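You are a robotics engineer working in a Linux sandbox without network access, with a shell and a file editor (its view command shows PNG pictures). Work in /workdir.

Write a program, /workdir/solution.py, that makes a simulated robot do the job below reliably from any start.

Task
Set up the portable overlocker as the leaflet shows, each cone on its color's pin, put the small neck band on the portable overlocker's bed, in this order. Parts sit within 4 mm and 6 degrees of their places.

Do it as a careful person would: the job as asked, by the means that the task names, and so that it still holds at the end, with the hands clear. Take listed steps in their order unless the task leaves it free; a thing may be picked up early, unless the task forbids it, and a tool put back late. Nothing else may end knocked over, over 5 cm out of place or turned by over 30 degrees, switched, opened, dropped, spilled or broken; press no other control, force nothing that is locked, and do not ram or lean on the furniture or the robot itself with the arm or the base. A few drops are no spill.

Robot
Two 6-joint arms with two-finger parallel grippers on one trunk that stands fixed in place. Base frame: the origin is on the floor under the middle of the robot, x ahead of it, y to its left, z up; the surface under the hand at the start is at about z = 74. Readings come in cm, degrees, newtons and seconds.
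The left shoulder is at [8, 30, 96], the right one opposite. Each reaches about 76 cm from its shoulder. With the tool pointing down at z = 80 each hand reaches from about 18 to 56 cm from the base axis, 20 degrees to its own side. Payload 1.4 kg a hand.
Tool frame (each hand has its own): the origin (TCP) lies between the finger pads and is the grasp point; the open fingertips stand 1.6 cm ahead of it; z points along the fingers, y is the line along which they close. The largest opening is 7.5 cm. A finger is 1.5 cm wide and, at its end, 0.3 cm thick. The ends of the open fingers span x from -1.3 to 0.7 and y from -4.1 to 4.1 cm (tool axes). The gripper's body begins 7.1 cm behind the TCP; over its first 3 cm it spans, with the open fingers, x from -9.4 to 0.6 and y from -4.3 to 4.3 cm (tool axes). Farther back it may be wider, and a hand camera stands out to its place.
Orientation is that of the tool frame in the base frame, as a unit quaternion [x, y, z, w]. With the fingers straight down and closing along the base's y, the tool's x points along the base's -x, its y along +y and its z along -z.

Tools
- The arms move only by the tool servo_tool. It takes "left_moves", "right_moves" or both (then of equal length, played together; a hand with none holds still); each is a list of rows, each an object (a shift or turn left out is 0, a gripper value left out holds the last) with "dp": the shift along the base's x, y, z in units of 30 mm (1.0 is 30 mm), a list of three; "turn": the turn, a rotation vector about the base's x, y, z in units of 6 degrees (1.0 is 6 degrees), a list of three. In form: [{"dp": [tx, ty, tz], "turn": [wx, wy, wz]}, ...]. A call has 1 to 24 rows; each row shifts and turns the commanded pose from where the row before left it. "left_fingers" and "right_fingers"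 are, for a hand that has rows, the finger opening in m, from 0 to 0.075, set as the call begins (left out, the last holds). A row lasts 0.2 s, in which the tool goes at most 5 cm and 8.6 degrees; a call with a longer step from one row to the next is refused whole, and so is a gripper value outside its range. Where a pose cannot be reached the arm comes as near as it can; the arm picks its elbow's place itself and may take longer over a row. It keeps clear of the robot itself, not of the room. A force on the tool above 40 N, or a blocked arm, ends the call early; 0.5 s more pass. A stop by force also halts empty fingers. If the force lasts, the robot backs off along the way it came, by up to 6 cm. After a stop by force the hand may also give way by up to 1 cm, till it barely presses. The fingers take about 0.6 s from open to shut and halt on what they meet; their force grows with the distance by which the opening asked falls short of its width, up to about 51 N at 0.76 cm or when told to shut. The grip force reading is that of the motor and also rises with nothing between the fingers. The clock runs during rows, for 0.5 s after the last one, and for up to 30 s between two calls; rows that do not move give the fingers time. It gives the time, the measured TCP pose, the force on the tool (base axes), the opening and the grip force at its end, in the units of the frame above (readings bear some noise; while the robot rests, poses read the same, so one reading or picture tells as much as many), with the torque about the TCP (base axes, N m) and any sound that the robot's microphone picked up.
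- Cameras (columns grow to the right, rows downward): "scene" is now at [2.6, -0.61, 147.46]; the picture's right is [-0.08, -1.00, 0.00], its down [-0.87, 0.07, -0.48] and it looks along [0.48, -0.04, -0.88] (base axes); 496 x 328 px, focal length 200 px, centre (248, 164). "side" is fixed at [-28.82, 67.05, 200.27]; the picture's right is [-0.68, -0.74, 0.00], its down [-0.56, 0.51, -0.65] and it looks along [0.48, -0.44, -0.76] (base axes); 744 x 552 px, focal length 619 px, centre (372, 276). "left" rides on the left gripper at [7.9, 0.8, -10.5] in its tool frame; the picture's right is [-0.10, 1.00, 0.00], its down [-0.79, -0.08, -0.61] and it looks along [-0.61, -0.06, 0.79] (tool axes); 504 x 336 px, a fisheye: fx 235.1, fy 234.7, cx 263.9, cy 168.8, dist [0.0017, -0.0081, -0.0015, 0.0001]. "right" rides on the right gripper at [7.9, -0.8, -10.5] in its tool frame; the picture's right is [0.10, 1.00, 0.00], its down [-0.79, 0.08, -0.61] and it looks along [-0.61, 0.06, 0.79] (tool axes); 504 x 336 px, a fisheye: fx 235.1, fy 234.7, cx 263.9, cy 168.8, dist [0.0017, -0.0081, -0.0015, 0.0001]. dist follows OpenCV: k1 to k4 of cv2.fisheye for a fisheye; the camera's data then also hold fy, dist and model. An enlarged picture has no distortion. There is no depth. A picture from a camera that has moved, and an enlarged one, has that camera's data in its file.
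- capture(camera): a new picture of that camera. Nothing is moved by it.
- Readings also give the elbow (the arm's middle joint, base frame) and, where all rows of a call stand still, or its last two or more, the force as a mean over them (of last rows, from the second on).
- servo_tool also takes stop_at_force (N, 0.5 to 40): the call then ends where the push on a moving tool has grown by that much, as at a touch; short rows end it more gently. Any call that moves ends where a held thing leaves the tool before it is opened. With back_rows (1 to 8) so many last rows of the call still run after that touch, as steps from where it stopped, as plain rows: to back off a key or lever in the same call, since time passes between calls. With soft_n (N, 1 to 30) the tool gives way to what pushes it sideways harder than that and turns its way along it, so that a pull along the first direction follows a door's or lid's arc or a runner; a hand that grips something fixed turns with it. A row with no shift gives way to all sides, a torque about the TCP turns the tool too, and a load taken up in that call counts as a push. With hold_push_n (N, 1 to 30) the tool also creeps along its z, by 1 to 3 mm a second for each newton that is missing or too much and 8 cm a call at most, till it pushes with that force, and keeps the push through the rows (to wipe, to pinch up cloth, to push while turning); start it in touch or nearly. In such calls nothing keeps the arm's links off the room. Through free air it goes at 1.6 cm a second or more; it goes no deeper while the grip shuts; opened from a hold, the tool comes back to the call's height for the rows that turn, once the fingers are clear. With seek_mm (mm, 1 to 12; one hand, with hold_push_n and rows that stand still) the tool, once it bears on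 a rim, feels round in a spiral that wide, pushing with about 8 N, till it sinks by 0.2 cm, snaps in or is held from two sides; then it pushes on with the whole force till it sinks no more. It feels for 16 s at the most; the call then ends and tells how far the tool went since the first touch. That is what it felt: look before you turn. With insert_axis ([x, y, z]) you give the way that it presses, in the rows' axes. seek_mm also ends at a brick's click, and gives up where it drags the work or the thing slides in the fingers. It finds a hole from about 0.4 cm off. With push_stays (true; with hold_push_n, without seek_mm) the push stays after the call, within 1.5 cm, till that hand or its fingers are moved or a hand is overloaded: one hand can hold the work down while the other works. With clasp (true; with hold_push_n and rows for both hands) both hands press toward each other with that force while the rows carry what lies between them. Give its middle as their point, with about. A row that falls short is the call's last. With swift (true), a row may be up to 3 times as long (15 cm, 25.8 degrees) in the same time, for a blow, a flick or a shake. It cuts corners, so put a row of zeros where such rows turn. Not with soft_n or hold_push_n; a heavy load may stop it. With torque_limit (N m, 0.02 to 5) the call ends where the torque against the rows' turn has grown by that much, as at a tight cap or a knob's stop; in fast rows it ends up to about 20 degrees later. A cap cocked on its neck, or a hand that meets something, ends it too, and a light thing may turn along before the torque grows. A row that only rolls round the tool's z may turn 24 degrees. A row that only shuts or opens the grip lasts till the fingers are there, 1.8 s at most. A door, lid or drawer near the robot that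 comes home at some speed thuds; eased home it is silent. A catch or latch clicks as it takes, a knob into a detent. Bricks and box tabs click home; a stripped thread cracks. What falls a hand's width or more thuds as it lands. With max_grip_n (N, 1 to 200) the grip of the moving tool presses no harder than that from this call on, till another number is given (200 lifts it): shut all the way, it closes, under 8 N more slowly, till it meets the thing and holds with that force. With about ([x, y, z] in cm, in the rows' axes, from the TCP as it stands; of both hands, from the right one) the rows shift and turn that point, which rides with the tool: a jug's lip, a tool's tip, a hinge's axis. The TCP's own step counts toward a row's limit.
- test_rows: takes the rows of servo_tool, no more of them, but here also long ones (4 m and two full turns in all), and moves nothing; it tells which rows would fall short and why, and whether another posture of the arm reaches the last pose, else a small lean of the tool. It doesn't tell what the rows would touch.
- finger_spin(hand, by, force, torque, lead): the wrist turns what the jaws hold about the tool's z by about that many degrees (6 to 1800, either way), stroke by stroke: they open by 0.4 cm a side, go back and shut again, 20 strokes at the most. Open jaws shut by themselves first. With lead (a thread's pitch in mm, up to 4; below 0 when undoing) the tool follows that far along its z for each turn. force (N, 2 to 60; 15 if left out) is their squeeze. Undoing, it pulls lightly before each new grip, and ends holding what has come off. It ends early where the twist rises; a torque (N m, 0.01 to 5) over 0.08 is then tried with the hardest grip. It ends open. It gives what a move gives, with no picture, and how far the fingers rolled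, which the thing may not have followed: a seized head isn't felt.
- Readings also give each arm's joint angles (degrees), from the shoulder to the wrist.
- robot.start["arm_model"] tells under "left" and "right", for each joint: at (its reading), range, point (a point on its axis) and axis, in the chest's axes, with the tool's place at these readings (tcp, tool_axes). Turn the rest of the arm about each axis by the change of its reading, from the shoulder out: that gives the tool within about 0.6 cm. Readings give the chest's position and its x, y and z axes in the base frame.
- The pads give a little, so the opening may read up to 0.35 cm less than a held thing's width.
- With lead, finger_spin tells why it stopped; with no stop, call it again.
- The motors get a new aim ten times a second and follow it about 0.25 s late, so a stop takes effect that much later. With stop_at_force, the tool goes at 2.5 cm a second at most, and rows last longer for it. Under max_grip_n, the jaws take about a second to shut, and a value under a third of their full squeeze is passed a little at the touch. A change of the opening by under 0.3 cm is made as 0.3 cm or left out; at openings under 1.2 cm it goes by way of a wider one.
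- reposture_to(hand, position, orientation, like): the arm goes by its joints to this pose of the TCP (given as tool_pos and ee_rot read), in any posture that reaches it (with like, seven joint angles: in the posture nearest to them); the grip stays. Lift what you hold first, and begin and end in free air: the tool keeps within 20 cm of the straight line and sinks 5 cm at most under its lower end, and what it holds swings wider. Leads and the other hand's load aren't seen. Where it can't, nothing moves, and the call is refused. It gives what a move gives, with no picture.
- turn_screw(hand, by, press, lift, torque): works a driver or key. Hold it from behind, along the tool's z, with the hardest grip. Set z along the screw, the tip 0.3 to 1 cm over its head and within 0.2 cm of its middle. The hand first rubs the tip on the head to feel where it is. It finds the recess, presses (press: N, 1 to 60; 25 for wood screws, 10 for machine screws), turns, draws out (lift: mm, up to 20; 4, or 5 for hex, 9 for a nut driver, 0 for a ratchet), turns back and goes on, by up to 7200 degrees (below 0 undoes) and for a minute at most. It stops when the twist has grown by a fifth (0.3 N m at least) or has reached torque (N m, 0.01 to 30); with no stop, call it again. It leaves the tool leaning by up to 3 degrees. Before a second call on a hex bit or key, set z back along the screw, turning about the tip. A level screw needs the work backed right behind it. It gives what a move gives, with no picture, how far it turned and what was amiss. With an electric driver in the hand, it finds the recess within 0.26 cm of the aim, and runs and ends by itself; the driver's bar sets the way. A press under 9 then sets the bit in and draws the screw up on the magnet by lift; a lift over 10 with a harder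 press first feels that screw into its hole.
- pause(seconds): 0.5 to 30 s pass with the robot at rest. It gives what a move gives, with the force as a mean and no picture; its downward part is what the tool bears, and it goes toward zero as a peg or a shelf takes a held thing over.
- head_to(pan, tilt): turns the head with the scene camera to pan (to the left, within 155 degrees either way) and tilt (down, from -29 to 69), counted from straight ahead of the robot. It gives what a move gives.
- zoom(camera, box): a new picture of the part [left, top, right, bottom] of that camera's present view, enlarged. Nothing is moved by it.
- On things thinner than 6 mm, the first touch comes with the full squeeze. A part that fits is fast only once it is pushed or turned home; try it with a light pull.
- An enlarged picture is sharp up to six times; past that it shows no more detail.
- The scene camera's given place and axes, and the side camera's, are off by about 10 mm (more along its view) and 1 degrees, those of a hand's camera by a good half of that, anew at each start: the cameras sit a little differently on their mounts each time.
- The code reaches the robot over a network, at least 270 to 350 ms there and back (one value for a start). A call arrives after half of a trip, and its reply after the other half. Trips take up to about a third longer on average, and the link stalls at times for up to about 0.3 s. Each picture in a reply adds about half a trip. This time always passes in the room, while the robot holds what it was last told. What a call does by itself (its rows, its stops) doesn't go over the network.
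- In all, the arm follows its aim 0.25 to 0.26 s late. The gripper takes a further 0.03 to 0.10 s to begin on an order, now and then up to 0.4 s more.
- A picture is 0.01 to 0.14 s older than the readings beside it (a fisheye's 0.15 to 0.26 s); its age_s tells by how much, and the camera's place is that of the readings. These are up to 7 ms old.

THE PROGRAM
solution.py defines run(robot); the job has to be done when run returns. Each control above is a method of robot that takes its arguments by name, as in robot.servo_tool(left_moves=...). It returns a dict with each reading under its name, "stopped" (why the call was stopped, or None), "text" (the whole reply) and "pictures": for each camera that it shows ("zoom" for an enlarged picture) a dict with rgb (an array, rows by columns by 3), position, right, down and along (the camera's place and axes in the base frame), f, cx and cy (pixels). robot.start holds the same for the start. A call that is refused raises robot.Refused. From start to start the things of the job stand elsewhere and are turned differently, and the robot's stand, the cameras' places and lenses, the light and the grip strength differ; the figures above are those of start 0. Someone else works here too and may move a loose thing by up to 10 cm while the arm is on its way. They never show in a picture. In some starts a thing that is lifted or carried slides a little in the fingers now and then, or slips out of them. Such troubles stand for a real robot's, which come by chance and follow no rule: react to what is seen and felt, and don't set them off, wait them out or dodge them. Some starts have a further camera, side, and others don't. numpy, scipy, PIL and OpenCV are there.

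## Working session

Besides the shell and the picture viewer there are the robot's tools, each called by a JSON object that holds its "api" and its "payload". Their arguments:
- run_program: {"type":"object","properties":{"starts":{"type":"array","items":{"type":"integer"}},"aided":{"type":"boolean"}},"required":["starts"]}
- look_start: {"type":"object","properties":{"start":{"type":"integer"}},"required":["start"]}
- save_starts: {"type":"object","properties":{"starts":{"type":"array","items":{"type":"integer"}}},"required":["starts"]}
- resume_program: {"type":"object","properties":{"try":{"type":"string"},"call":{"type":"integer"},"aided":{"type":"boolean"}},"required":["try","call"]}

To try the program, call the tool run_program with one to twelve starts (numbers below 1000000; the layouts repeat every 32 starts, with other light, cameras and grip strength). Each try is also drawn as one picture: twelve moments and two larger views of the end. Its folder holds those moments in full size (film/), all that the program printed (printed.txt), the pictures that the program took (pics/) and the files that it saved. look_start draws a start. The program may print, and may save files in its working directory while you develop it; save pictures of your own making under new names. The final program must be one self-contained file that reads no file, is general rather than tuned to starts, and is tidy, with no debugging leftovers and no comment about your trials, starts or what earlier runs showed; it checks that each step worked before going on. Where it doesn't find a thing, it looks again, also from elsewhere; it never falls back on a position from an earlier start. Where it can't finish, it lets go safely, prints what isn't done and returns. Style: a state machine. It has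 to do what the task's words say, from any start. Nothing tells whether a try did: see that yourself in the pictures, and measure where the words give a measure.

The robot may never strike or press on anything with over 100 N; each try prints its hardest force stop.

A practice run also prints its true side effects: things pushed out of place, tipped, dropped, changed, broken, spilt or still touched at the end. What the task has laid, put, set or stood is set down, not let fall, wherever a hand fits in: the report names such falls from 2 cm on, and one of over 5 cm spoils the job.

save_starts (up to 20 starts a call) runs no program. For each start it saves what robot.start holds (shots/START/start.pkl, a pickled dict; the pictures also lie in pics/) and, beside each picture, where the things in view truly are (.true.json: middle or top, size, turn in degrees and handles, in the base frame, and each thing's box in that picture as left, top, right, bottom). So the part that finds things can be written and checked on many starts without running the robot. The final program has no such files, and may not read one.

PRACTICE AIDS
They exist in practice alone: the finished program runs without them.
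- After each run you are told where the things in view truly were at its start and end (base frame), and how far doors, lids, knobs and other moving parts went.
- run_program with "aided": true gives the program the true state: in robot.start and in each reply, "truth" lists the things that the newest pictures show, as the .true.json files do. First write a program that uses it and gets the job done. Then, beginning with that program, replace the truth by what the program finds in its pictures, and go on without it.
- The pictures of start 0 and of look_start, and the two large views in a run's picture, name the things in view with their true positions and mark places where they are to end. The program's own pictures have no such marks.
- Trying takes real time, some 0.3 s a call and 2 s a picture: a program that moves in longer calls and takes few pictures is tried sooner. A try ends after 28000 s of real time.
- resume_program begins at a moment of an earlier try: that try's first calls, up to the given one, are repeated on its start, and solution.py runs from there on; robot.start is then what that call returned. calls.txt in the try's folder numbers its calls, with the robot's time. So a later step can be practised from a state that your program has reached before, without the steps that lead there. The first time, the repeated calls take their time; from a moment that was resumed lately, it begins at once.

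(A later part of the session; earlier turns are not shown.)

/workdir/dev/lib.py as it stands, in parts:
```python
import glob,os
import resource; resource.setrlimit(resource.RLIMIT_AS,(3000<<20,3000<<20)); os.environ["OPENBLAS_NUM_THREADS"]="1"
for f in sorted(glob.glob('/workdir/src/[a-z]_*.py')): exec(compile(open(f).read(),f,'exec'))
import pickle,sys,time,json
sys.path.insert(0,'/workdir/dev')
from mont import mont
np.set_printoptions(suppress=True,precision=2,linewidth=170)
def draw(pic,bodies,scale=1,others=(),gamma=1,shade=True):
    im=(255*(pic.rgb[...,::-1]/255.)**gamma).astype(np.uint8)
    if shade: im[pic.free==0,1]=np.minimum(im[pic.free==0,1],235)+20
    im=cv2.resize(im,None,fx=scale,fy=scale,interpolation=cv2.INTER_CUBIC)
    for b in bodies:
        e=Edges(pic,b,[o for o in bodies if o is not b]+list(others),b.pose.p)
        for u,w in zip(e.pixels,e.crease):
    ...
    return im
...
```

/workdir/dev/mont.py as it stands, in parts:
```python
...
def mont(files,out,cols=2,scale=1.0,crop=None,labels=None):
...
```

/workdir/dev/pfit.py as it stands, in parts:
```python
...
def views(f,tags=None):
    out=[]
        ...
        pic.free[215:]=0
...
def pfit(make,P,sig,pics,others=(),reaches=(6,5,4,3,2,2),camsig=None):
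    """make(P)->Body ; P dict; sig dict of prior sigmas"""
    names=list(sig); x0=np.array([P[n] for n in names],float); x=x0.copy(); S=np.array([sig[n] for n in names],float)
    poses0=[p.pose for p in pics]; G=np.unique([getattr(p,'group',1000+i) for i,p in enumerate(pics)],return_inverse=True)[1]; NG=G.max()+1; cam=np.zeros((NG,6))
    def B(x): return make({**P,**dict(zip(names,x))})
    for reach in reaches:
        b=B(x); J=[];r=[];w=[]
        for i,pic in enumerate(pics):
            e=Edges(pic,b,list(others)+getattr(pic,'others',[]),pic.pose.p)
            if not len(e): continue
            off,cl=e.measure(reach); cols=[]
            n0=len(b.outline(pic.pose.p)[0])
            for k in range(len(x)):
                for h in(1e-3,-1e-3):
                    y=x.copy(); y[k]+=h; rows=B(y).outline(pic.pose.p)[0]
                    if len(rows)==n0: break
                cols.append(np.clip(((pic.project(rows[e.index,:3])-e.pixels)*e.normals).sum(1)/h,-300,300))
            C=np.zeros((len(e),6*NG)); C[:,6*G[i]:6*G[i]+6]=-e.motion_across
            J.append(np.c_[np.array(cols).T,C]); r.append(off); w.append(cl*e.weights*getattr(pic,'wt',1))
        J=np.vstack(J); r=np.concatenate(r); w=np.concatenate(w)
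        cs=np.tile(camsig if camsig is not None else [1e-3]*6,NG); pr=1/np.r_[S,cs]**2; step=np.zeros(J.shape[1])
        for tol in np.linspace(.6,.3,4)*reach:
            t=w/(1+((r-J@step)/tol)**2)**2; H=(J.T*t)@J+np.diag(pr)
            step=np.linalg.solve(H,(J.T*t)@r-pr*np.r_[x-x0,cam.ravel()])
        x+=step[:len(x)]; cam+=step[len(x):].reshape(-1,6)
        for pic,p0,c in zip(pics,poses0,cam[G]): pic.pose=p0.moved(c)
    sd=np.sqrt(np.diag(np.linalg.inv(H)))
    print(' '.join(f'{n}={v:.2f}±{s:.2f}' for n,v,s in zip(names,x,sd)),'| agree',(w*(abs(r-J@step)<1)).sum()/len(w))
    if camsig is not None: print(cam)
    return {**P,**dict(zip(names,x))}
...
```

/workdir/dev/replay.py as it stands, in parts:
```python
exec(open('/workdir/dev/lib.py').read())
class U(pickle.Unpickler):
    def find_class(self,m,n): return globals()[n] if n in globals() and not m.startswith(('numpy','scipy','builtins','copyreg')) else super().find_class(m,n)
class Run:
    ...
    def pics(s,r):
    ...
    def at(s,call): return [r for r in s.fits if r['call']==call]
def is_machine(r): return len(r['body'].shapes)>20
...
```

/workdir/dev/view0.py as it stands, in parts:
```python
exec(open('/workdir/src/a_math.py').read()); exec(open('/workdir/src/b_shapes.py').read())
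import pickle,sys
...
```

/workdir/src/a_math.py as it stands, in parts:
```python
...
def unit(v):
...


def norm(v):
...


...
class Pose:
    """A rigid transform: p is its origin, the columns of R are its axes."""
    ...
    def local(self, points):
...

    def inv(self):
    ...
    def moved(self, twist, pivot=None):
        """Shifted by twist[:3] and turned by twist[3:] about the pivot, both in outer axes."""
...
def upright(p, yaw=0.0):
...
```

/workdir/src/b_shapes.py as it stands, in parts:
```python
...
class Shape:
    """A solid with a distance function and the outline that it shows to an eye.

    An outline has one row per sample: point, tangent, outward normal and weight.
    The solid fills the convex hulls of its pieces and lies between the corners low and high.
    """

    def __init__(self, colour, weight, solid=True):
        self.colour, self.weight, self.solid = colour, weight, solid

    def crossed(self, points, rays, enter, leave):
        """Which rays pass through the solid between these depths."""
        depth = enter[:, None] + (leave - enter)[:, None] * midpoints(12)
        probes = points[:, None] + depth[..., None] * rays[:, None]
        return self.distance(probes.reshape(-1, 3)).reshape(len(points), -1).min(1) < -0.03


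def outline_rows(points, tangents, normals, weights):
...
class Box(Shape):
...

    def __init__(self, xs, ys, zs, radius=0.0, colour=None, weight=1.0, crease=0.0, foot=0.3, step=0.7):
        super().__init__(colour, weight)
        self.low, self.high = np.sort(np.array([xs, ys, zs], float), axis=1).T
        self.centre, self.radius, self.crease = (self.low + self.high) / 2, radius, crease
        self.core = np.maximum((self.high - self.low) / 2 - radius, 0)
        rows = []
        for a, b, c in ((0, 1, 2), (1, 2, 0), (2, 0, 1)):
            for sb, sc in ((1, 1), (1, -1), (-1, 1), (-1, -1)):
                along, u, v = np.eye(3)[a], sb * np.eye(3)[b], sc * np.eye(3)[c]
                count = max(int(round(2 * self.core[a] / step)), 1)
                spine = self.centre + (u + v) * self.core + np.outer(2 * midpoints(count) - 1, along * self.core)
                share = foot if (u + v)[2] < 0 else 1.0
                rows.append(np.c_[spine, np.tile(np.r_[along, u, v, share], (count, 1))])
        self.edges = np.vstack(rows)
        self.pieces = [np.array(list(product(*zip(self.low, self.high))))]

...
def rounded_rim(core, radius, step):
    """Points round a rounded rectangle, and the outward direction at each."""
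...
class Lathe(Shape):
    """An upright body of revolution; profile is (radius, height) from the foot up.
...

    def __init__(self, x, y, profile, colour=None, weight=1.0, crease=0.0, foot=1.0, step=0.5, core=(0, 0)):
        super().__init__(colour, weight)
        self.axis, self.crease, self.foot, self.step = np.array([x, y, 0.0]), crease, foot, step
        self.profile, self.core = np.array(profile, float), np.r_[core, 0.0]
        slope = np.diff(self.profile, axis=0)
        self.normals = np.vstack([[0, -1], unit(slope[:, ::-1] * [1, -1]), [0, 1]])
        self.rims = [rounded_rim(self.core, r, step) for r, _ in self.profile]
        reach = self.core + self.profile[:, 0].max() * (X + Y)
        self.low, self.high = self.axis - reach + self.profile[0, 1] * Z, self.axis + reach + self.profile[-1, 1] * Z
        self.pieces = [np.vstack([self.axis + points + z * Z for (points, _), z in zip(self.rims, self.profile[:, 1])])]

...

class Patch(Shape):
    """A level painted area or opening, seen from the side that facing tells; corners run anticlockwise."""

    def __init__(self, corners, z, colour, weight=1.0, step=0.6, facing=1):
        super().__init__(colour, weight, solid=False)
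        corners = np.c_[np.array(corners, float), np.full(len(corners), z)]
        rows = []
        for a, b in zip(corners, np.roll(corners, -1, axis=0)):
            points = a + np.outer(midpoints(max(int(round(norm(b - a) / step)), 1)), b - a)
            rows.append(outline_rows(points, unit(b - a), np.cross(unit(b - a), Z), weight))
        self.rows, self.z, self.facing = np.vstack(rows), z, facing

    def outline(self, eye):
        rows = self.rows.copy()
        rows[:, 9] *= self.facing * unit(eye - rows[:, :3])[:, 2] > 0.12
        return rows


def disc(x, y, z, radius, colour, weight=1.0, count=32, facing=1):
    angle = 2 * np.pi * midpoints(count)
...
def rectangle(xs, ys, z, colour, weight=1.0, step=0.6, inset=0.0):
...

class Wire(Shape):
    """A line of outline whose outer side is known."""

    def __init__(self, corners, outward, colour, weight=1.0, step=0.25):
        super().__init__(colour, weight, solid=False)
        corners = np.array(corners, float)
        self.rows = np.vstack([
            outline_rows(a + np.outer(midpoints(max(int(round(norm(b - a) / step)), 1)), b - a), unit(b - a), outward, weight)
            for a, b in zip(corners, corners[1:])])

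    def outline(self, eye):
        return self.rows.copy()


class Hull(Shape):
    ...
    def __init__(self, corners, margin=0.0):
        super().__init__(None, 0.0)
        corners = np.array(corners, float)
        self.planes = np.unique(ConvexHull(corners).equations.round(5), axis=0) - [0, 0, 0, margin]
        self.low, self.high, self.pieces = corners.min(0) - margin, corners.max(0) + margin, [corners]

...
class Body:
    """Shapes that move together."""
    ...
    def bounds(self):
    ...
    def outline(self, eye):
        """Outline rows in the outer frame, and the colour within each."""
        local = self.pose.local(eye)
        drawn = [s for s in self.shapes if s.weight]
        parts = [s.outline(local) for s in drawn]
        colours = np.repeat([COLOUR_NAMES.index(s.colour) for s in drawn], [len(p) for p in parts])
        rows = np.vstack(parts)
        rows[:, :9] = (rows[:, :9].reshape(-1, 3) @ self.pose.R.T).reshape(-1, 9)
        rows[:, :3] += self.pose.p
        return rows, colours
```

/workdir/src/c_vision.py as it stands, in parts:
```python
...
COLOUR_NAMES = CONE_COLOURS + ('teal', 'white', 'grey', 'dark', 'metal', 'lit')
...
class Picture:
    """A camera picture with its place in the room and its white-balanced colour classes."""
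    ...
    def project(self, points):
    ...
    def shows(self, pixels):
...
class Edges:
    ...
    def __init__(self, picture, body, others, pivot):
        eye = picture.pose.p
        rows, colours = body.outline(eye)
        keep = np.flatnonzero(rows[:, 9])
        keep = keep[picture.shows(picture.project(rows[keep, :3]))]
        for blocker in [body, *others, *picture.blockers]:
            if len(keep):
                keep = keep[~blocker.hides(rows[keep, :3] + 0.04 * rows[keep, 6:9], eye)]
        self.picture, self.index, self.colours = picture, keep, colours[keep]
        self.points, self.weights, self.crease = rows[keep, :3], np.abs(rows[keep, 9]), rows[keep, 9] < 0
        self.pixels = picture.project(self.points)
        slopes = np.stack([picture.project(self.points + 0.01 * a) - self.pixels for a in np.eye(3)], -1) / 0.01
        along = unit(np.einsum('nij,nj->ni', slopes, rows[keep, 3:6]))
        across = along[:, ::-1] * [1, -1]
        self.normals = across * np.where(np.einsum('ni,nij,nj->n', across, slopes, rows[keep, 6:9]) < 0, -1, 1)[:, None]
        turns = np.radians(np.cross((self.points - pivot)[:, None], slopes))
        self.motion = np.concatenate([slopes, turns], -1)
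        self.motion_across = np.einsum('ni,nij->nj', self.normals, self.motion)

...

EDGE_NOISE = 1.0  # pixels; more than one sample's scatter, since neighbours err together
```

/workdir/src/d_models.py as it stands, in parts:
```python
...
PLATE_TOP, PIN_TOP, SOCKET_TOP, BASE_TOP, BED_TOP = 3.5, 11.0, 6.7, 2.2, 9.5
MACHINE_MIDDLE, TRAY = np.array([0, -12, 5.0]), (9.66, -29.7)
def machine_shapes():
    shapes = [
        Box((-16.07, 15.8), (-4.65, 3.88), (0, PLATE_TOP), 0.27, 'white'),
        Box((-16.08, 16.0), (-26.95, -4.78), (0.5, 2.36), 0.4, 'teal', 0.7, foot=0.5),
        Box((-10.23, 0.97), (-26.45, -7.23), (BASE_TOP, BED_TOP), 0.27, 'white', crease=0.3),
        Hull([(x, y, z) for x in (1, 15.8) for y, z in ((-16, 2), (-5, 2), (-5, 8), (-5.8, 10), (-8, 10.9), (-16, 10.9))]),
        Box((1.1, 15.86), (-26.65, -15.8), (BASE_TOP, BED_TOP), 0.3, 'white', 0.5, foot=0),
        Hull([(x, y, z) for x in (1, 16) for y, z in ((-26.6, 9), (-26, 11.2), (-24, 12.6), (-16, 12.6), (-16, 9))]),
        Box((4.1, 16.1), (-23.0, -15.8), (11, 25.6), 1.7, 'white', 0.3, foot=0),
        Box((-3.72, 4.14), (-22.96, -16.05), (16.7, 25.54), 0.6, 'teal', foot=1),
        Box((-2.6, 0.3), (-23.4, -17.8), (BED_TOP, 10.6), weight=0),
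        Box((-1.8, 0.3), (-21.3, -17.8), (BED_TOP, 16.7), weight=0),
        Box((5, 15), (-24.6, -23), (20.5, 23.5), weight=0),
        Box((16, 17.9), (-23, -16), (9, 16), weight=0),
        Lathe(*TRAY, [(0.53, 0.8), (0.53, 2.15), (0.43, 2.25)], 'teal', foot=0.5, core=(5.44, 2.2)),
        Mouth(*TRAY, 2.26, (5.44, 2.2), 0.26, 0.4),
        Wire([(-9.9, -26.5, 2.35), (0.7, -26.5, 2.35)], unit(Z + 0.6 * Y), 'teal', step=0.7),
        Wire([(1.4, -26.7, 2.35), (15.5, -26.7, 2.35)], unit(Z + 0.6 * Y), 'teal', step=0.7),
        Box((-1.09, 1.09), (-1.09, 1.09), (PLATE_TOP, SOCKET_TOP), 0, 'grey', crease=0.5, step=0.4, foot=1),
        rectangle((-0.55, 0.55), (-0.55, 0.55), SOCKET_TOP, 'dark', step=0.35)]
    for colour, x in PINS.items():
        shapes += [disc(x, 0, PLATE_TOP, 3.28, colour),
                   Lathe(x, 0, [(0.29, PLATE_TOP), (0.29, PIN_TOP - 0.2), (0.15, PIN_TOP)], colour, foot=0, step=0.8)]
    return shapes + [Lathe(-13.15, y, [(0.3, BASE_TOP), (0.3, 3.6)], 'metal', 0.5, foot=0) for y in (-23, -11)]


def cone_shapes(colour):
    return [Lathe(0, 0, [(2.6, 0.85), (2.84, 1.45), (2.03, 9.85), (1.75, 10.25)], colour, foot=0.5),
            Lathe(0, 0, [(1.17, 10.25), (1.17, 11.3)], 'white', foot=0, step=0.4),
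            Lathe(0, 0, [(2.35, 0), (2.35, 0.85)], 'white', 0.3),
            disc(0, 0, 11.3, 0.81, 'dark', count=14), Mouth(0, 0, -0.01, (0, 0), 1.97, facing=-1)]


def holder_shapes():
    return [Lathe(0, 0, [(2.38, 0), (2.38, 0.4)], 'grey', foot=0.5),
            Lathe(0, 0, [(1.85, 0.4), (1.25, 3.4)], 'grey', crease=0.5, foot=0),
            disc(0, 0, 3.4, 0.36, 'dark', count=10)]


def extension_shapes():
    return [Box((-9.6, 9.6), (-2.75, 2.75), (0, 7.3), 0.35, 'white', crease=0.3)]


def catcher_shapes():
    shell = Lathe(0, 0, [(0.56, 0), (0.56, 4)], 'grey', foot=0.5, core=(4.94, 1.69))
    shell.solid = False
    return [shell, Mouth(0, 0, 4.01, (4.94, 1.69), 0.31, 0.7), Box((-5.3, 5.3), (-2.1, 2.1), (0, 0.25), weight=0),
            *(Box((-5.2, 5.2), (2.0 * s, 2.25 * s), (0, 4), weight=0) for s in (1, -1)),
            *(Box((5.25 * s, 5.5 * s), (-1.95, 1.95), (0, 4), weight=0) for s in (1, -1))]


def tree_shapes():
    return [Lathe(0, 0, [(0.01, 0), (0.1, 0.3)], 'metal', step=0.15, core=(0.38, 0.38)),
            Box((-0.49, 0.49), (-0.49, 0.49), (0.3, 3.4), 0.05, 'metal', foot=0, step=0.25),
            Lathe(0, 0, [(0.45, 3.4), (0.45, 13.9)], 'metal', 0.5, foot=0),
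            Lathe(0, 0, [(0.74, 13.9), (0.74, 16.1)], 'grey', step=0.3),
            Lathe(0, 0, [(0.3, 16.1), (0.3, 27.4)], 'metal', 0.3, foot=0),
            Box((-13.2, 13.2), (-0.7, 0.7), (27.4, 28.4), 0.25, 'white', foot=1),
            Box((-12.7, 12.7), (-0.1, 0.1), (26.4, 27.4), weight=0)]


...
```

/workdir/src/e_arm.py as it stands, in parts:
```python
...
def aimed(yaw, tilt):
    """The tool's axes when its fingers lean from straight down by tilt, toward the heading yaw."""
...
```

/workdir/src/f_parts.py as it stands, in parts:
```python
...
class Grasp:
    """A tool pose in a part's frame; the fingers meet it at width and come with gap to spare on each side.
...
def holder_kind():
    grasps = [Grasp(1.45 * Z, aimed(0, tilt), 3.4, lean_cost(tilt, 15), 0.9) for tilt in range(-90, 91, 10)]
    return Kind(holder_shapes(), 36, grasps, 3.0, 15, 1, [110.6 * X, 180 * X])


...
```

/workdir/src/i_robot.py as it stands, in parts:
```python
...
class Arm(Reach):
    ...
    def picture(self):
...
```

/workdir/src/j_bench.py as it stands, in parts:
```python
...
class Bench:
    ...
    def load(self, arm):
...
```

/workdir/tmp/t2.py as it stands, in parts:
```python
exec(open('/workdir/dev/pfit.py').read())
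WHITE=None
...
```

View /workdir/tmp/a.jpg

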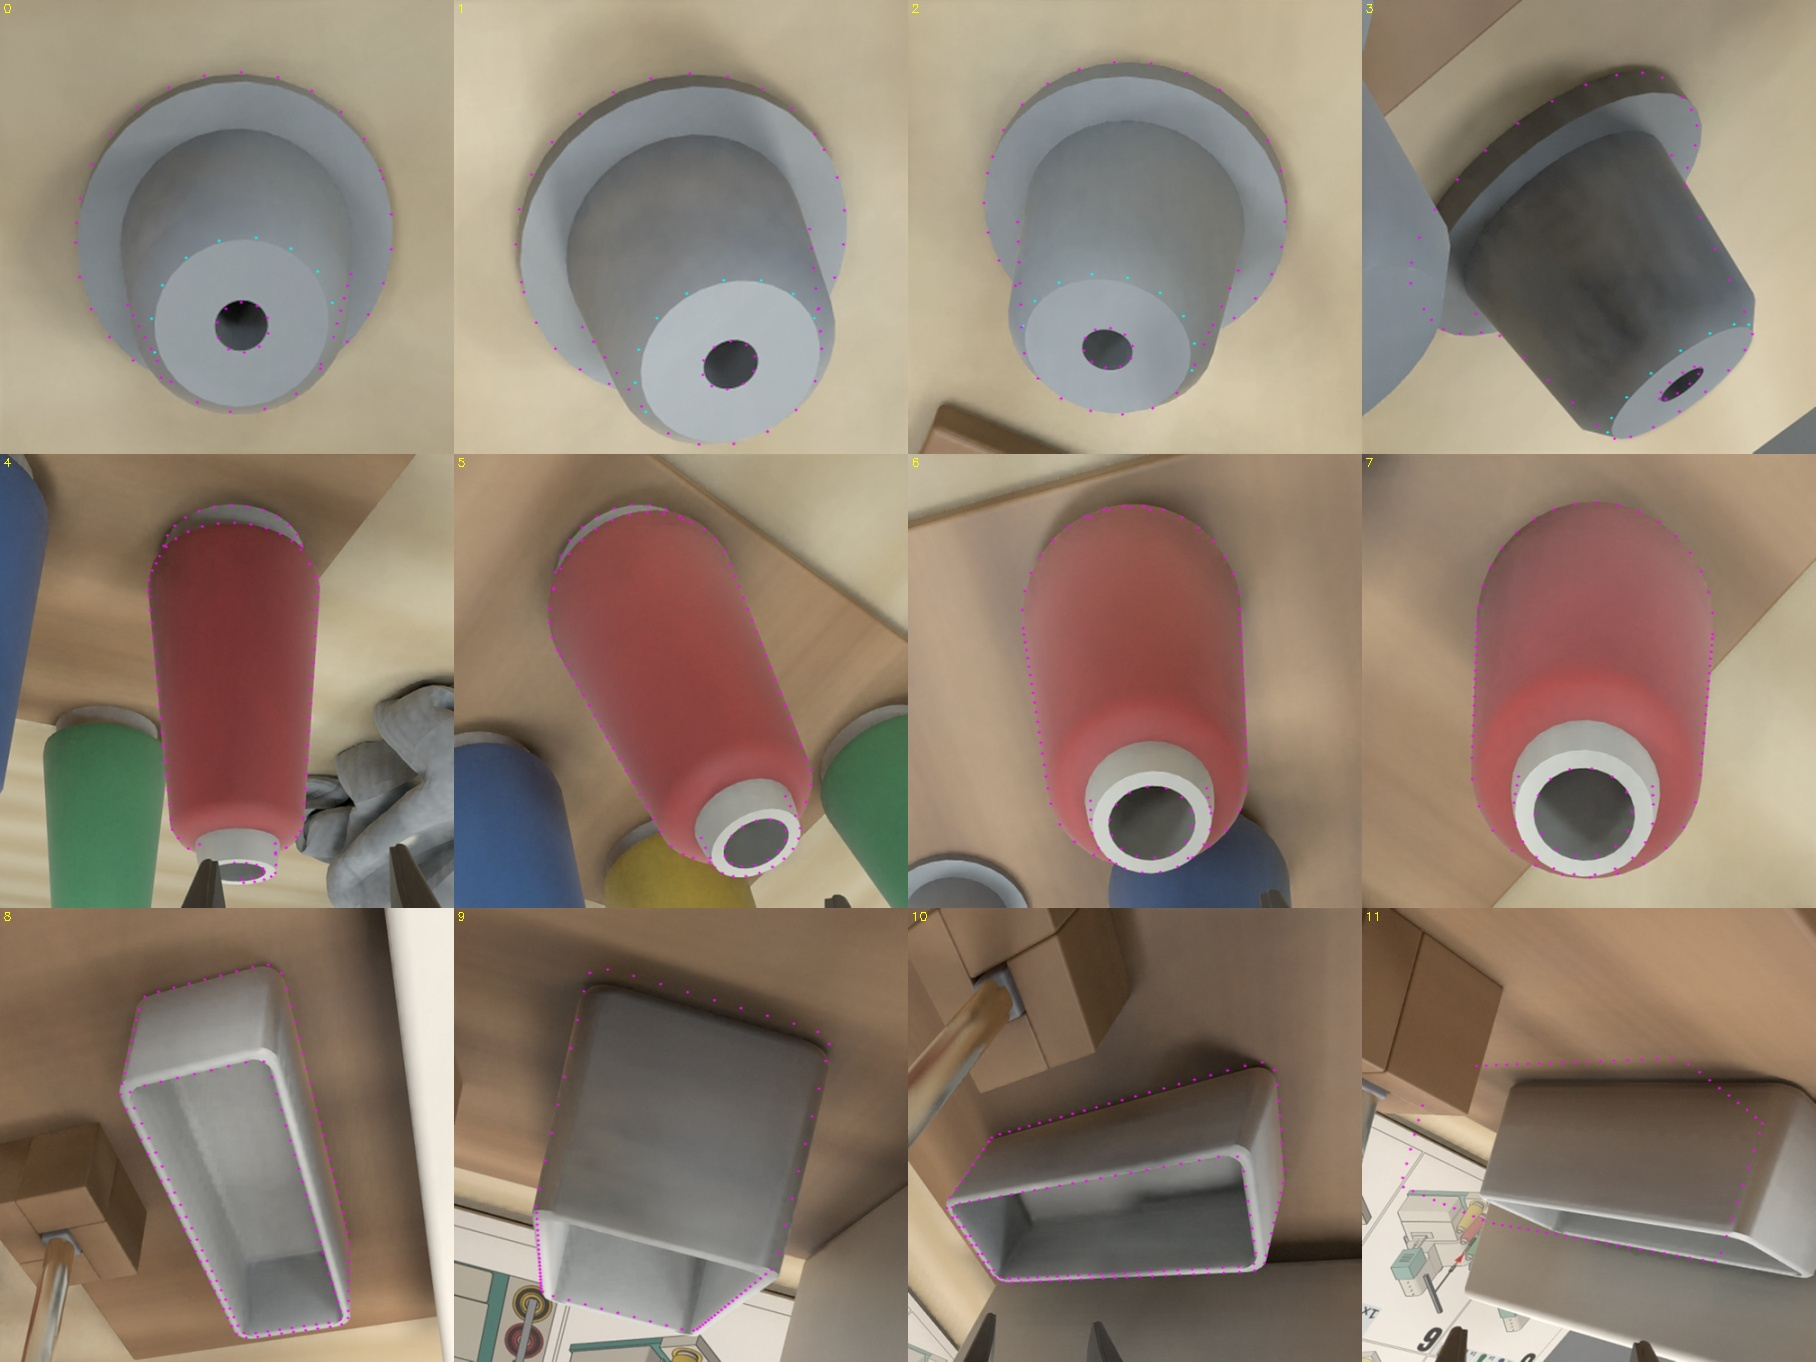

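```bash
cd /workdir && cp -r src tmp/src_018 && python - <<'E'
s=open('src/b_shapes.py').read()
s=s.replace("""    An outline has one row per sample: point, tangent, outward normal and weight.""","""    An outline has one row per sample: point, tangent, outward normal and weight; the samples lie a step apart.""")
s=s.replace("""    def __init__(self, colour, weight, solid=True):
        self.colour, self.weight, self.solid = colour, weight, solid
""","""    def __init__(self, colour=None, weight=0.0, step=0.0, solid=True):
        self.colour, self.weight, self.step, self.solid = colour, weight, step, solid
""")
s=s.replace("""crease=0.0, foot=0.3, step=0.7):
        super().__init__(colour, weight)""","""crease=0.0, foot=0.3, step=0.35):
        super().__init__(colour, weight, step)""")
s=s.replace("""crease=0.0, foot=1.0, step=0.5, core=(0, 0)):
        super().__init__(colour, weight)
        self.axis, self.crease, self.foot, self.step = np.array([x, y, 0.0]), crease, foot, step""","""crease=0.0, foot=1.0, step=0.2, core=(0, 0)):
        super().__init__(colour, weight, step)
        self.axis, self.crease, self.foot = np.array([x, y, 0.0]), crease, foot""")
old=s[s.index("class Patch(Shape):"):s.index("class Wire(Shape):")]
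new='''class Patch(Shape):
    """The edge of a level area: a rectangle of half sizes core, grown by a radius.

    It shows from the side that facing tells. Its colour lies within it, or without if it is the mouth of a hollow.
    """

    def __init__(self, x, y, z, radius, colour, weight=1.0, core=(0, 0), facing=1, mouth=False, step=0.2):
        super().__init__(colour, weight, step, solid=False)
        points, radial = rounded_rim(np.r_[core, 0.0], radius, step)
        self.rows = outline_rows(points + [x, y, z], np.cross(Z, radial), -radial if mouth else radial, weight)
        self.facing, self.least = facing, 0.4 if mouth else 0.12

    def outline(self, eye):
        rows = self.rows.copy()
        rows[:, 9] *= self.facing * unit(eye - rows[:, :3])[:, 2] > self.least
        return rows


'''
s=s.replace(old,new)
s=s.replace("super().__init__(colour, weight, solid=False)\n        corners = np.array(corners, float)\n        self.rows","super().__init__(colour, weight, step, solid=False)\n        corners = np.array(corners, float)\n        self.rows")
s=s.replace("super().__init__(None, 0.0)","super().__init__()")
s=s.replace('''        """Outline rows in the outer frame, and the colour within each."""''','''        """Outline rows in the outer frame, with tangents a step long, and the colour within each."""''')
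s=s.replace("""        colours = np.repeat([COLOUR_NAMES.index(s.colour) for s in drawn], [len(p) for p in parts])
        rows = np.vstack(parts)
""","""        counts, rows = [len(p) for p in parts], np.vstack(parts)
        colours = np.repeat([COLOUR_NAMES.index(s.colour) for s in drawn], counts)
        rows[:, 3:6] *= np.repeat([s.step for s in drawn], counts)[:, None]
""")
open('src/b_shapes.py','w').write(s)
s=open('src/c_vision.py').read()
s=s.replace("""        keep = keep[picture.shows(picture.project(rows[keep, :3]))]
""","""        pixels = picture.project(rows[keep, :3])
        lengths = np.linalg.norm(picture.project(rows[keep, :3] + rows[keep, 3:6]) - pixels, axis=1) * picture.shows(pixels)
        keep = keep[np.diff(np.cumsum(np.r_[0.5, np.minimum(lengths / SAMPLE_SPACING, 1)]).astype(int)) > 0]
""")
s=s.replace("EDGE_NOISE = 1.0 ","SAMPLE_SPACING = 3.0  # pixels\nEDGE_NOISE = 1.0 ")
open('src/c_vision.py','w').write(s)
s=open('src/d_models.py').read()
s=s.replace("Mouth(*TRAY, 2.26, (5.44, 2.2), 0.26, 0.4)","Patch(*TRAY, 2.26, 0.26, 'lit', 0.4, (5.44, 2.2), mouth=True)")
s=s.replace(", 'teal', step=0.7)",", 'teal')").replace("crease=0.5, step=0.4, foot=1","crease=0.5, step=0.2, foot=1")
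s=s.replace("rectangle((-0.55, 0.55), (-0.55, 0.55), SOCKET_TOP, 'dark', step=0.35)","Patch(0, 0, SOCKET_TOP, 0.05, 'dark', core=(0.5, 0.5))")
s=s.replace("disc(x, 0, PLATE_TOP, 3.28, colour)","Patch(x, 0, PLATE_TOP, 3.28, colour, step=0.3)").replace("colour, foot=0, step=0.8)","colour, foot=0, step=0.3)")
s=s.replace("foot=0, step=0.4),\n            Lathe(0, 0, [(2.35","foot=0),\n            Lathe(0, 0, [(2.35")
s=s.replace("disc(0, 0, 11.3, 0.81, 'dark', count=14), Mouth(0, 0, -0.01, (0, 0), 1.97, facing=-1)","Patch(0, 0, 11.3, 0.81, 'dark'), Patch(0, 0, -0.01, 1.97, 'lit', facing=-1, mouth=True)")
s=s.replace("disc(0, 0, 3.4, 0.36, 'dark', count=10)","Patch(0, 0, 3.4, 0.36, 'dark')")
s=s.replace("Mouth(0, 0, 4.01, (4.94, 1.69), 0.31, 0.7)","Patch(0, 0, 4.01, 0.31, 'lit', 0.7, (4.94, 1.69), mouth=True)")
s=s.replace("'grey', step=0.3),","'grey'),").replace("'metal', foot=0, step=0.25)","'metal', foot=0, step=0.15)")
open('src/d_models.py','w').write(s)
s=open('dev/pfit.py').read()
s=s.replace("n0=len(b.outline(pic.pose.p)[0])","n0=len(b.outline(pic.pose.p)[0])")
open('dev/pfit.py','w').write(s)
E
grep -n "disc(\|Mouth\|rectangle(" src/*.py
cat > tmp/t3.py <<'E'
exec(open('/workdir/dev/pfit.py').read()); exec(open('/workdir/dev/replay.py').read())
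class Mouth(Patch): pass
L=U(open('/workdir/runs/020_start0/views.pkl','rb')).load()
def vs(name):
    out=[]
    for k,(n,d,pose,white,bl,others,pp,M,truth) in enumerate(L):
        if not n.endswith(name): continue
        p=Picture(d,white); p.pose=pp.inv()@pose; p.blockers=[b.at(pp.inv()@b.pose) for b in bl]; p.others=[b.at(pp.inv()@b.pose) for b in others]; p.group=k//2; out.append(p)
    return out
def holder(P):
    g=lambda *k:tuple(P[x] for x in k)
    return Body([Lathe(0,0,[(2.39,0),(2.39,P['h0'])],'grey',crease=.6,foot=.7),Lathe(0,0,[g('r1','h0'),g('r2','h2'),(P['r3'],3.4)],'grey',crease=.5,foot=0),Patch(0,0,3.4,P['rh'],'dark'),Patch(0,0,P['h0']+.01,P['r1']+.01,'lit',.5,mouth=True)])
def cone(P):
    g=lambda *k:tuple(P[x] for x in k)
    return Body([Lathe(0,0,[g('r0','h0'),(2.84,P['h1']),g('r2','h2'),g('r3','h3')],'red',foot=.5),Lathe(0,0,[g('t0','h3'),(P['t1'],11.3)],'white',foot=1),Lathe(0,0,[(P['b0'],0),(P['b1'],P['h0'])],'white',.3),Patch(0,0,11.3,P['rh'],'dark')])
ims=[]
for name,mk,P,skip in(('holder',holder,dict(h0=.4,r1=1.83,r2=1.55,h2=2.9,r3=1.2,rh=.36),(5,)),('cone',cone,dict(r0=2.6,h0=.85,h1=1.45,r2=2.03,h2=9.85,r3=1.75,h3=10.25,t0=1.28,t1=1.17,b0=2.35,b1=2.3,rh=.81),())):
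    V=[p for k,p in enumerate(vs(name)[1::2]) if k not in skip]
    P=pfit(mk,P,{k:.15 for k in P},V,camsig=[.3]*3+[.8]*3,reaches=(12,9,6,4,3,2))
    ims+=[draw(p,[mk(P)],1,p.others,.7,False) for p in V[:4]]
mont(ims,'/workdir/tmp/a.jpg',4,.9)
E
python tmp/t3.py
```

```text
h0=0.40±0.00 r1=1.74±0.00 r2=1.52±0.00 h2=2.99±0.01 r3=1.20±0.00 rh=0.36±0.00 | agree 0.36812906540740065
[[ 0.15  0.21  0.36 -0.63  0.62  0.23]
 [ 0.08  0.21  0.2  -0.79  0.26 -0.14]
 [ 0.07  0.1  -0.08 -0.38  0.4   0.13]
 [-0.01  0.26  0.09 -0.59 -0.21  0.01]
 [ 0.08 -0.01 -0.08 -0.51  0.28  0.11]
 [ 0.09  0.27  0.01 -0.48  0.06  0.1 ]]
r0=2.78±0.02 h0=1.08±0.03 h1=1.55±0.05 r2=2.05±0.01 h2=9.80±0.01 r3=1.67±0.02 h3=10.39±0.01 t0=1.29±0.00 t1=1.15±0.00 b0=2.33±0.02 b1=2.30±0.15 rh=0.84±0.00 | agree 0.4610161783094663
[[ 0.34  0.13  0.09 -0.33  0.43  0.03]
 [ 0.24 -0.17 -0.03  0.22  0.33 -0.01]
 [-0.01 -0.01 -0.03  0.03  0.01 -0.01]
 [-0.08 -0.07 -0.06  0.17 -0.21 -0.02]
 [-0.02 -0.09 -0.09 -0.11 -0.19 -0.11]
 [-0.02  0.08 -0.13  0.13 -0.15  0.04]]
```

View /workdir/tmp/a.jpg

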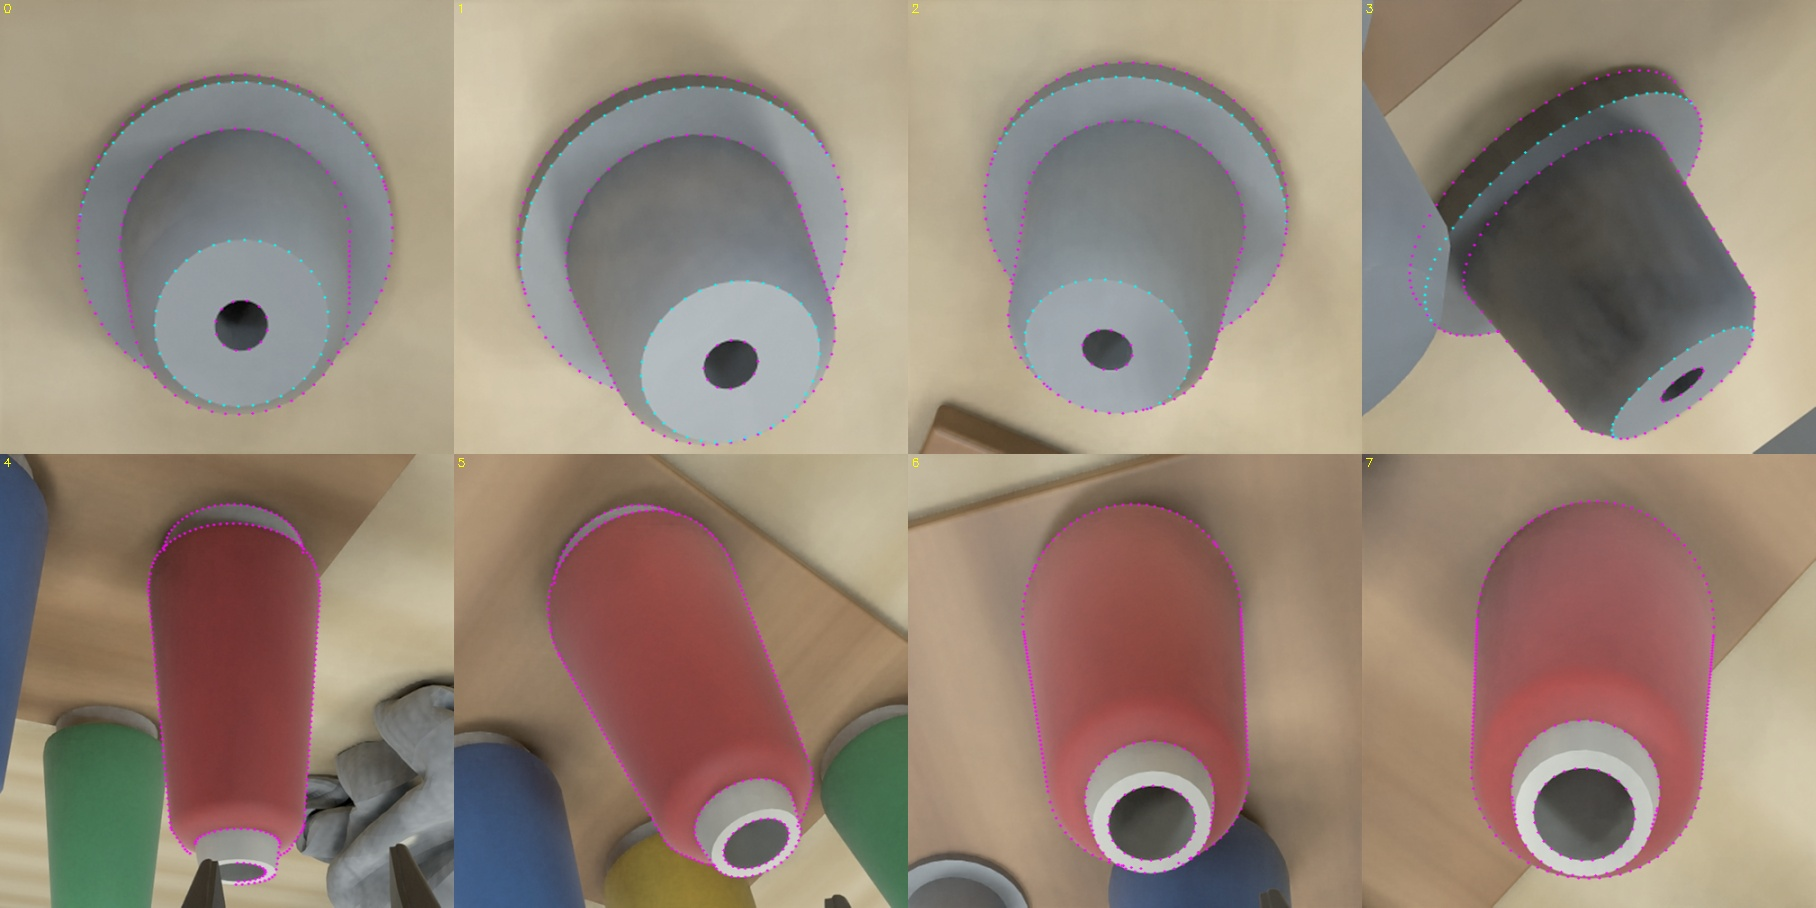

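```bash
cd /workdir && python - <<'E'
s=open('src/d_models.py').read()
old=s[s.index("def cone_shapes"):s.index("def extension_shapes")]
new='''def cone_shapes(colour):
    return [Lathe(0, 0, [(2.75, 1.05), (2.84, 1.55), (2.05, 9.8), (1.67, 10.39)], colour, foot=0.5),
            Lathe(0, 0, [(1.29, 10.39), (1.15, 11.3)], 'white', 0.6),
            Lathe(0, 0, [(2.33, 0), (2.3, 1.05)], 'white', 0.3),
            Patch(0, 0, 11.3, 0.84, 'dark', 0.6), Patch(0, 0, -0.01, 1.97, 'lit', facing=-1, mouth=True)]


def holder_shapes():
    return [Lathe(0, 0, [(2.39, 0), (2.39, 0.4)], 'grey', crease=0.7, foot=0.7),
            Lathe(0, 0, [(1.74, 0.4), (1.52, 3.0), (1.2, 3.4)], 'grey', crease=0.5, foot=0),
            Patch(0, 0, 3.4, 0.36, 'dark'), Patch(0, 0, 0.41, 1.75, 'lit', 0.6, mouth=True)]


'''
s=s.replace(old,new)
open('src/d_models.py','w').write(s)
s=open('src/f_parts.py').read()
s=s.replace("Grasp(1.45 * Z, aimed(0, tilt), 3.4,","Grasp(1.75 * Z, aimed(0, tilt), 3.3,")
open('src/f_parts.py','w').write(s)
E
sed -i 's/^class U(/class Mouth(Patch): pass\nclass U(/' dev/replay.py
cat > dev/bench.py <<'E'
exec(open('/workdir/dev/replay.py').read())
def kind_of(r):
    b=r['body']; h=b.bounds()[1][2] if b.solids else 0
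    return 'machine' if is_machine(r) else {3.4:'holder',11.3:'cone',7.3:'extension',4.0:'catcher',28.4:'tree'}.get(round(h,1))
def fresh(r):
    k=kind_of(r)
    return Body(cone_shapes(r['body'].shapes[0].colour) if k=='cone' else globals()[k+'_shapes'](),r['body'].pose)
def cases(run):
    R=Run(run); TM=None; cam=None
    for r in R.fits:
        for t in r['truth'] or []:
            if 'top' in t: TM=upright(t['top'],t['yaw'])@Pose((11,17,-9.5))
        k=kind_of(r)
        if k in(None,'machine') or not r['others']: continue
        M=r['others'][0].pose; mid=np.mean(r['body'].bounds(),0)
        C=[M(TM.local(t['centre'])) for t in r['truth'] if t['name'].split()[-1]==k and 'centre' in t]
        if not C: continue
        yield R,r,k,min(C,key=lambda c:norm(c-r['fit'].pose(mid))),mid
def bench(run,f,kinds=None,verbose=False,perturb=0):
    res={}; g=np.random.default_rng(1); t=0
    for R,r,k,true,mid in cases(run):
        if kinds and k not in kinds: continue
        P=R.pics(r); b=fresh(r)
        if perturb: b=b.at(b.pose.moved(perturb*np.linalg.cholesky(r['cov'])@g.standard_normal(6),r['pivot']))
        t0=time.time(); fit=f(b,P,r['cov'],r['others'],b.pose(mid),r['search']); t+=time.time()-t0
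        e=fit.pose(mid)-true; res.setdefault(k,[]).append((*e,norm(e),fit.quality,norm(r['fit'].pose(mid)-true)))
        if verbose: print(r['call'],k,r['search'],e,f'q{fit.quality:.2f} n{fit.agreed:.0f}','was',r['fit'].pose(mid)-true)
    for k,v in res.items():
        v=np.array(v); print(k,len(v),'mean',v[:,:3].mean(0),'rms',np.sqrt((v[:,:3]**2).mean(0)),f'max {v[:,3].max():.2f} q {v[:,4].mean():.2f} min {v[:,4].min():.2f} | was rms {np.sqrt((v[:,5]**2).mean()):.2f} now {np.sqrt((v[:,3]**2).mean()):.2f}')
    print(f'{t:.1f}s')
E
cat > tmp/t.py <<'E'
exec(open('/workdir/dev/bench.py').read())
bench('018',fit_pose)
bench('018',fit_pose,['holder'],True)
E
python tmp/t.py
```

```text
extension 7 mean [-0.08 -0.04  0.  ] rms [0.09 0.14 0.15] max 0.29 q 0.88 min 0.81 | was rms 0.22 now 0.22
catcher 18 mean [ 0.33 -0.    0.06] rms [0.36 0.11 0.12] max 0.95 q 0.79 min 0.56 | was rms 0.36 now 0.40
holder 37 mean [ 0.01  0.03 -0.04] rms [0.07 0.06 0.11] max 0.38 q 0.82 min 0.67 | was rms 0.39 now 0.15
cone 15 mean [-0.06  0.06 -0.01] rms [0.12 0.08 0.15] max 0.54 q 0.54 min 0.35 | was rms 0.21 now 0.21
2.9s
143 holder True [ 0.02  0.03 -0.02] q0.89 n90 was [ 0.2   0.07 -0.2 ]
147 holder False [ 0.03  0.02 -0.06] q0.74 n90 was [ 0.13  0.04 -0.14]
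151 holder True [ 0.01 -0.03  0.  ] q0.68 n68 was [ 0.04 -0.05 -0.05]
151 holder True [-0.03 -0.03  0.05] q0.67 n69 was [-0.04 -0.03  0.04]
162 holder True [-0.06  0.03  0.03] q0.74 n74 was [-0.07  0.04  0.03]
166 holder False [0.   0.01 0.01] q0.68 n70 was [-0.    0.02  0.01]
170 holder False [0.01 0.01 0.04] q0.71 n74 was [0.   0.01 0.04]
174 holder False [-0.04  0.   -0.  ] q0.71 n72 was [-0.04  0.01 -0.01]
178 holder False [-0.05  0.06 -0.07] q0.74 n73 was [-0.06  0.07 -0.07]
183 holder True [ 0.01 -0.06 -0.01] q0.85 n78 was [-0.02 -0.06  0.  ]
194 holder True [ 0.13  0.04 -0.36] q0.86 n96 was [ 0.3   0.06 -0.61]
196 holder False [ 0.05  0.01 -0.17] q0.87 n116 was [ 0.32  0.07 -0.54]
211 holder True [ 0.02  0.01 -0.13] q0.93 n99 was [ 0.29 -0.24 -0.48]
213 holder False [ 0.02 -0.   -0.12] q0.85 n110 was [ 0.32 -0.27 -0.45]
217 holder True [ 0.    0.04 -0.01] q0.74 n82 was [ 0.39 -0.33 -0.39]
219 holder True [ 0.03  0.04 -0.05] q0.77 n85 was [ 0.49 -0.06 -0.4 ]
223 holder False [ 0.06  0.02 -0.04] q0.78 n84 was [ 0.5  -0.07 -0.35]
227 holder False [ 0.03  0.08 -0.08] q0.78 n86 was [ 0.47 -0.02 -0.42]
230 holder False [ 0.13  0.03 -0.11] q0.87 n97 was [ 0.34  0.   -0.35]
234 holder False [ 0.08 -0.03 -0.1 ] q0.87 n102 was [ 0.22 -0.04 -0.27]
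237 holder False [ 0.08  0.07 -0.02] q0.88 n102 was [ 0.17  0.07 -0.15]
239 holder False [ 0.06  0.04 -0.02] q0.85 n99 was [ 0.14  0.04 -0.13]
244 holder True [-0.01  0.02  0.03] q0.75 n68 was [0.   0.02 0.02]
255 holder True [ 0.02  0.09 -0.2 ] q0.89 n99 was [ 0.16  0.26 -0.52]
257 holder False [-0.03  0.06 -0.1 ] q0.91 n121 was [ 0.13  0.26 -0.44]
272 holder True [ 0.09  0.13 -0.23] q0.87 n95 was [ 0.22  0.16 -0.41]
275 holder False [ 0.05  0.11 -0.11] q0.87 n113 was [ 0.27  0.16 -0.35]
279 holder True [-0.06  0.09 -0.05] q0.82 n87 was [ 0.22  0.14 -0.37]
281 holder True [ 0.02  0.02 -0.09] q0.87 n95 was [ 0.11  0.   -0.23]
285 holder False [ 0.06 -0.   -0.05] q0.81 n89 was [ 0.11 -0.01 -0.15]
289 holder True [-0.03 -0.01  0.01] q0.77 n82 was [ 0.06 -0.02  0.02]
300 holder True [-0.19  0.04  0.26] q0.90 n96 was [-0.22  0.02  0.39]
302 holder False [-0.15  0.07  0.17] q0.84 n109 was [-0.21  0.05  0.28]
306 holder True [-0.17  0.17  0.11] q0.88 n93 was [-0.2   0.15  0.11]
308 holder True [ 0.02 -0.02 -0.03] q0.84 n86 was [ 0.02 -0.04 -0.05]
310 holder False [ 0.1   0.02 -0.09] q0.86 n89 was [ 0.12  0.01 -0.15]
314 holder True [ 0.05  0.04 -0.03] q0.82 n81 was [0.02 0.07 0.04]
holder 37 mean [ 0.01  0.03 -0.04] rms [0.07 0.06 0.11] max 0.38 q 0.82 min 0.67 | was rms 0.39 now 0.15
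1.4s
```

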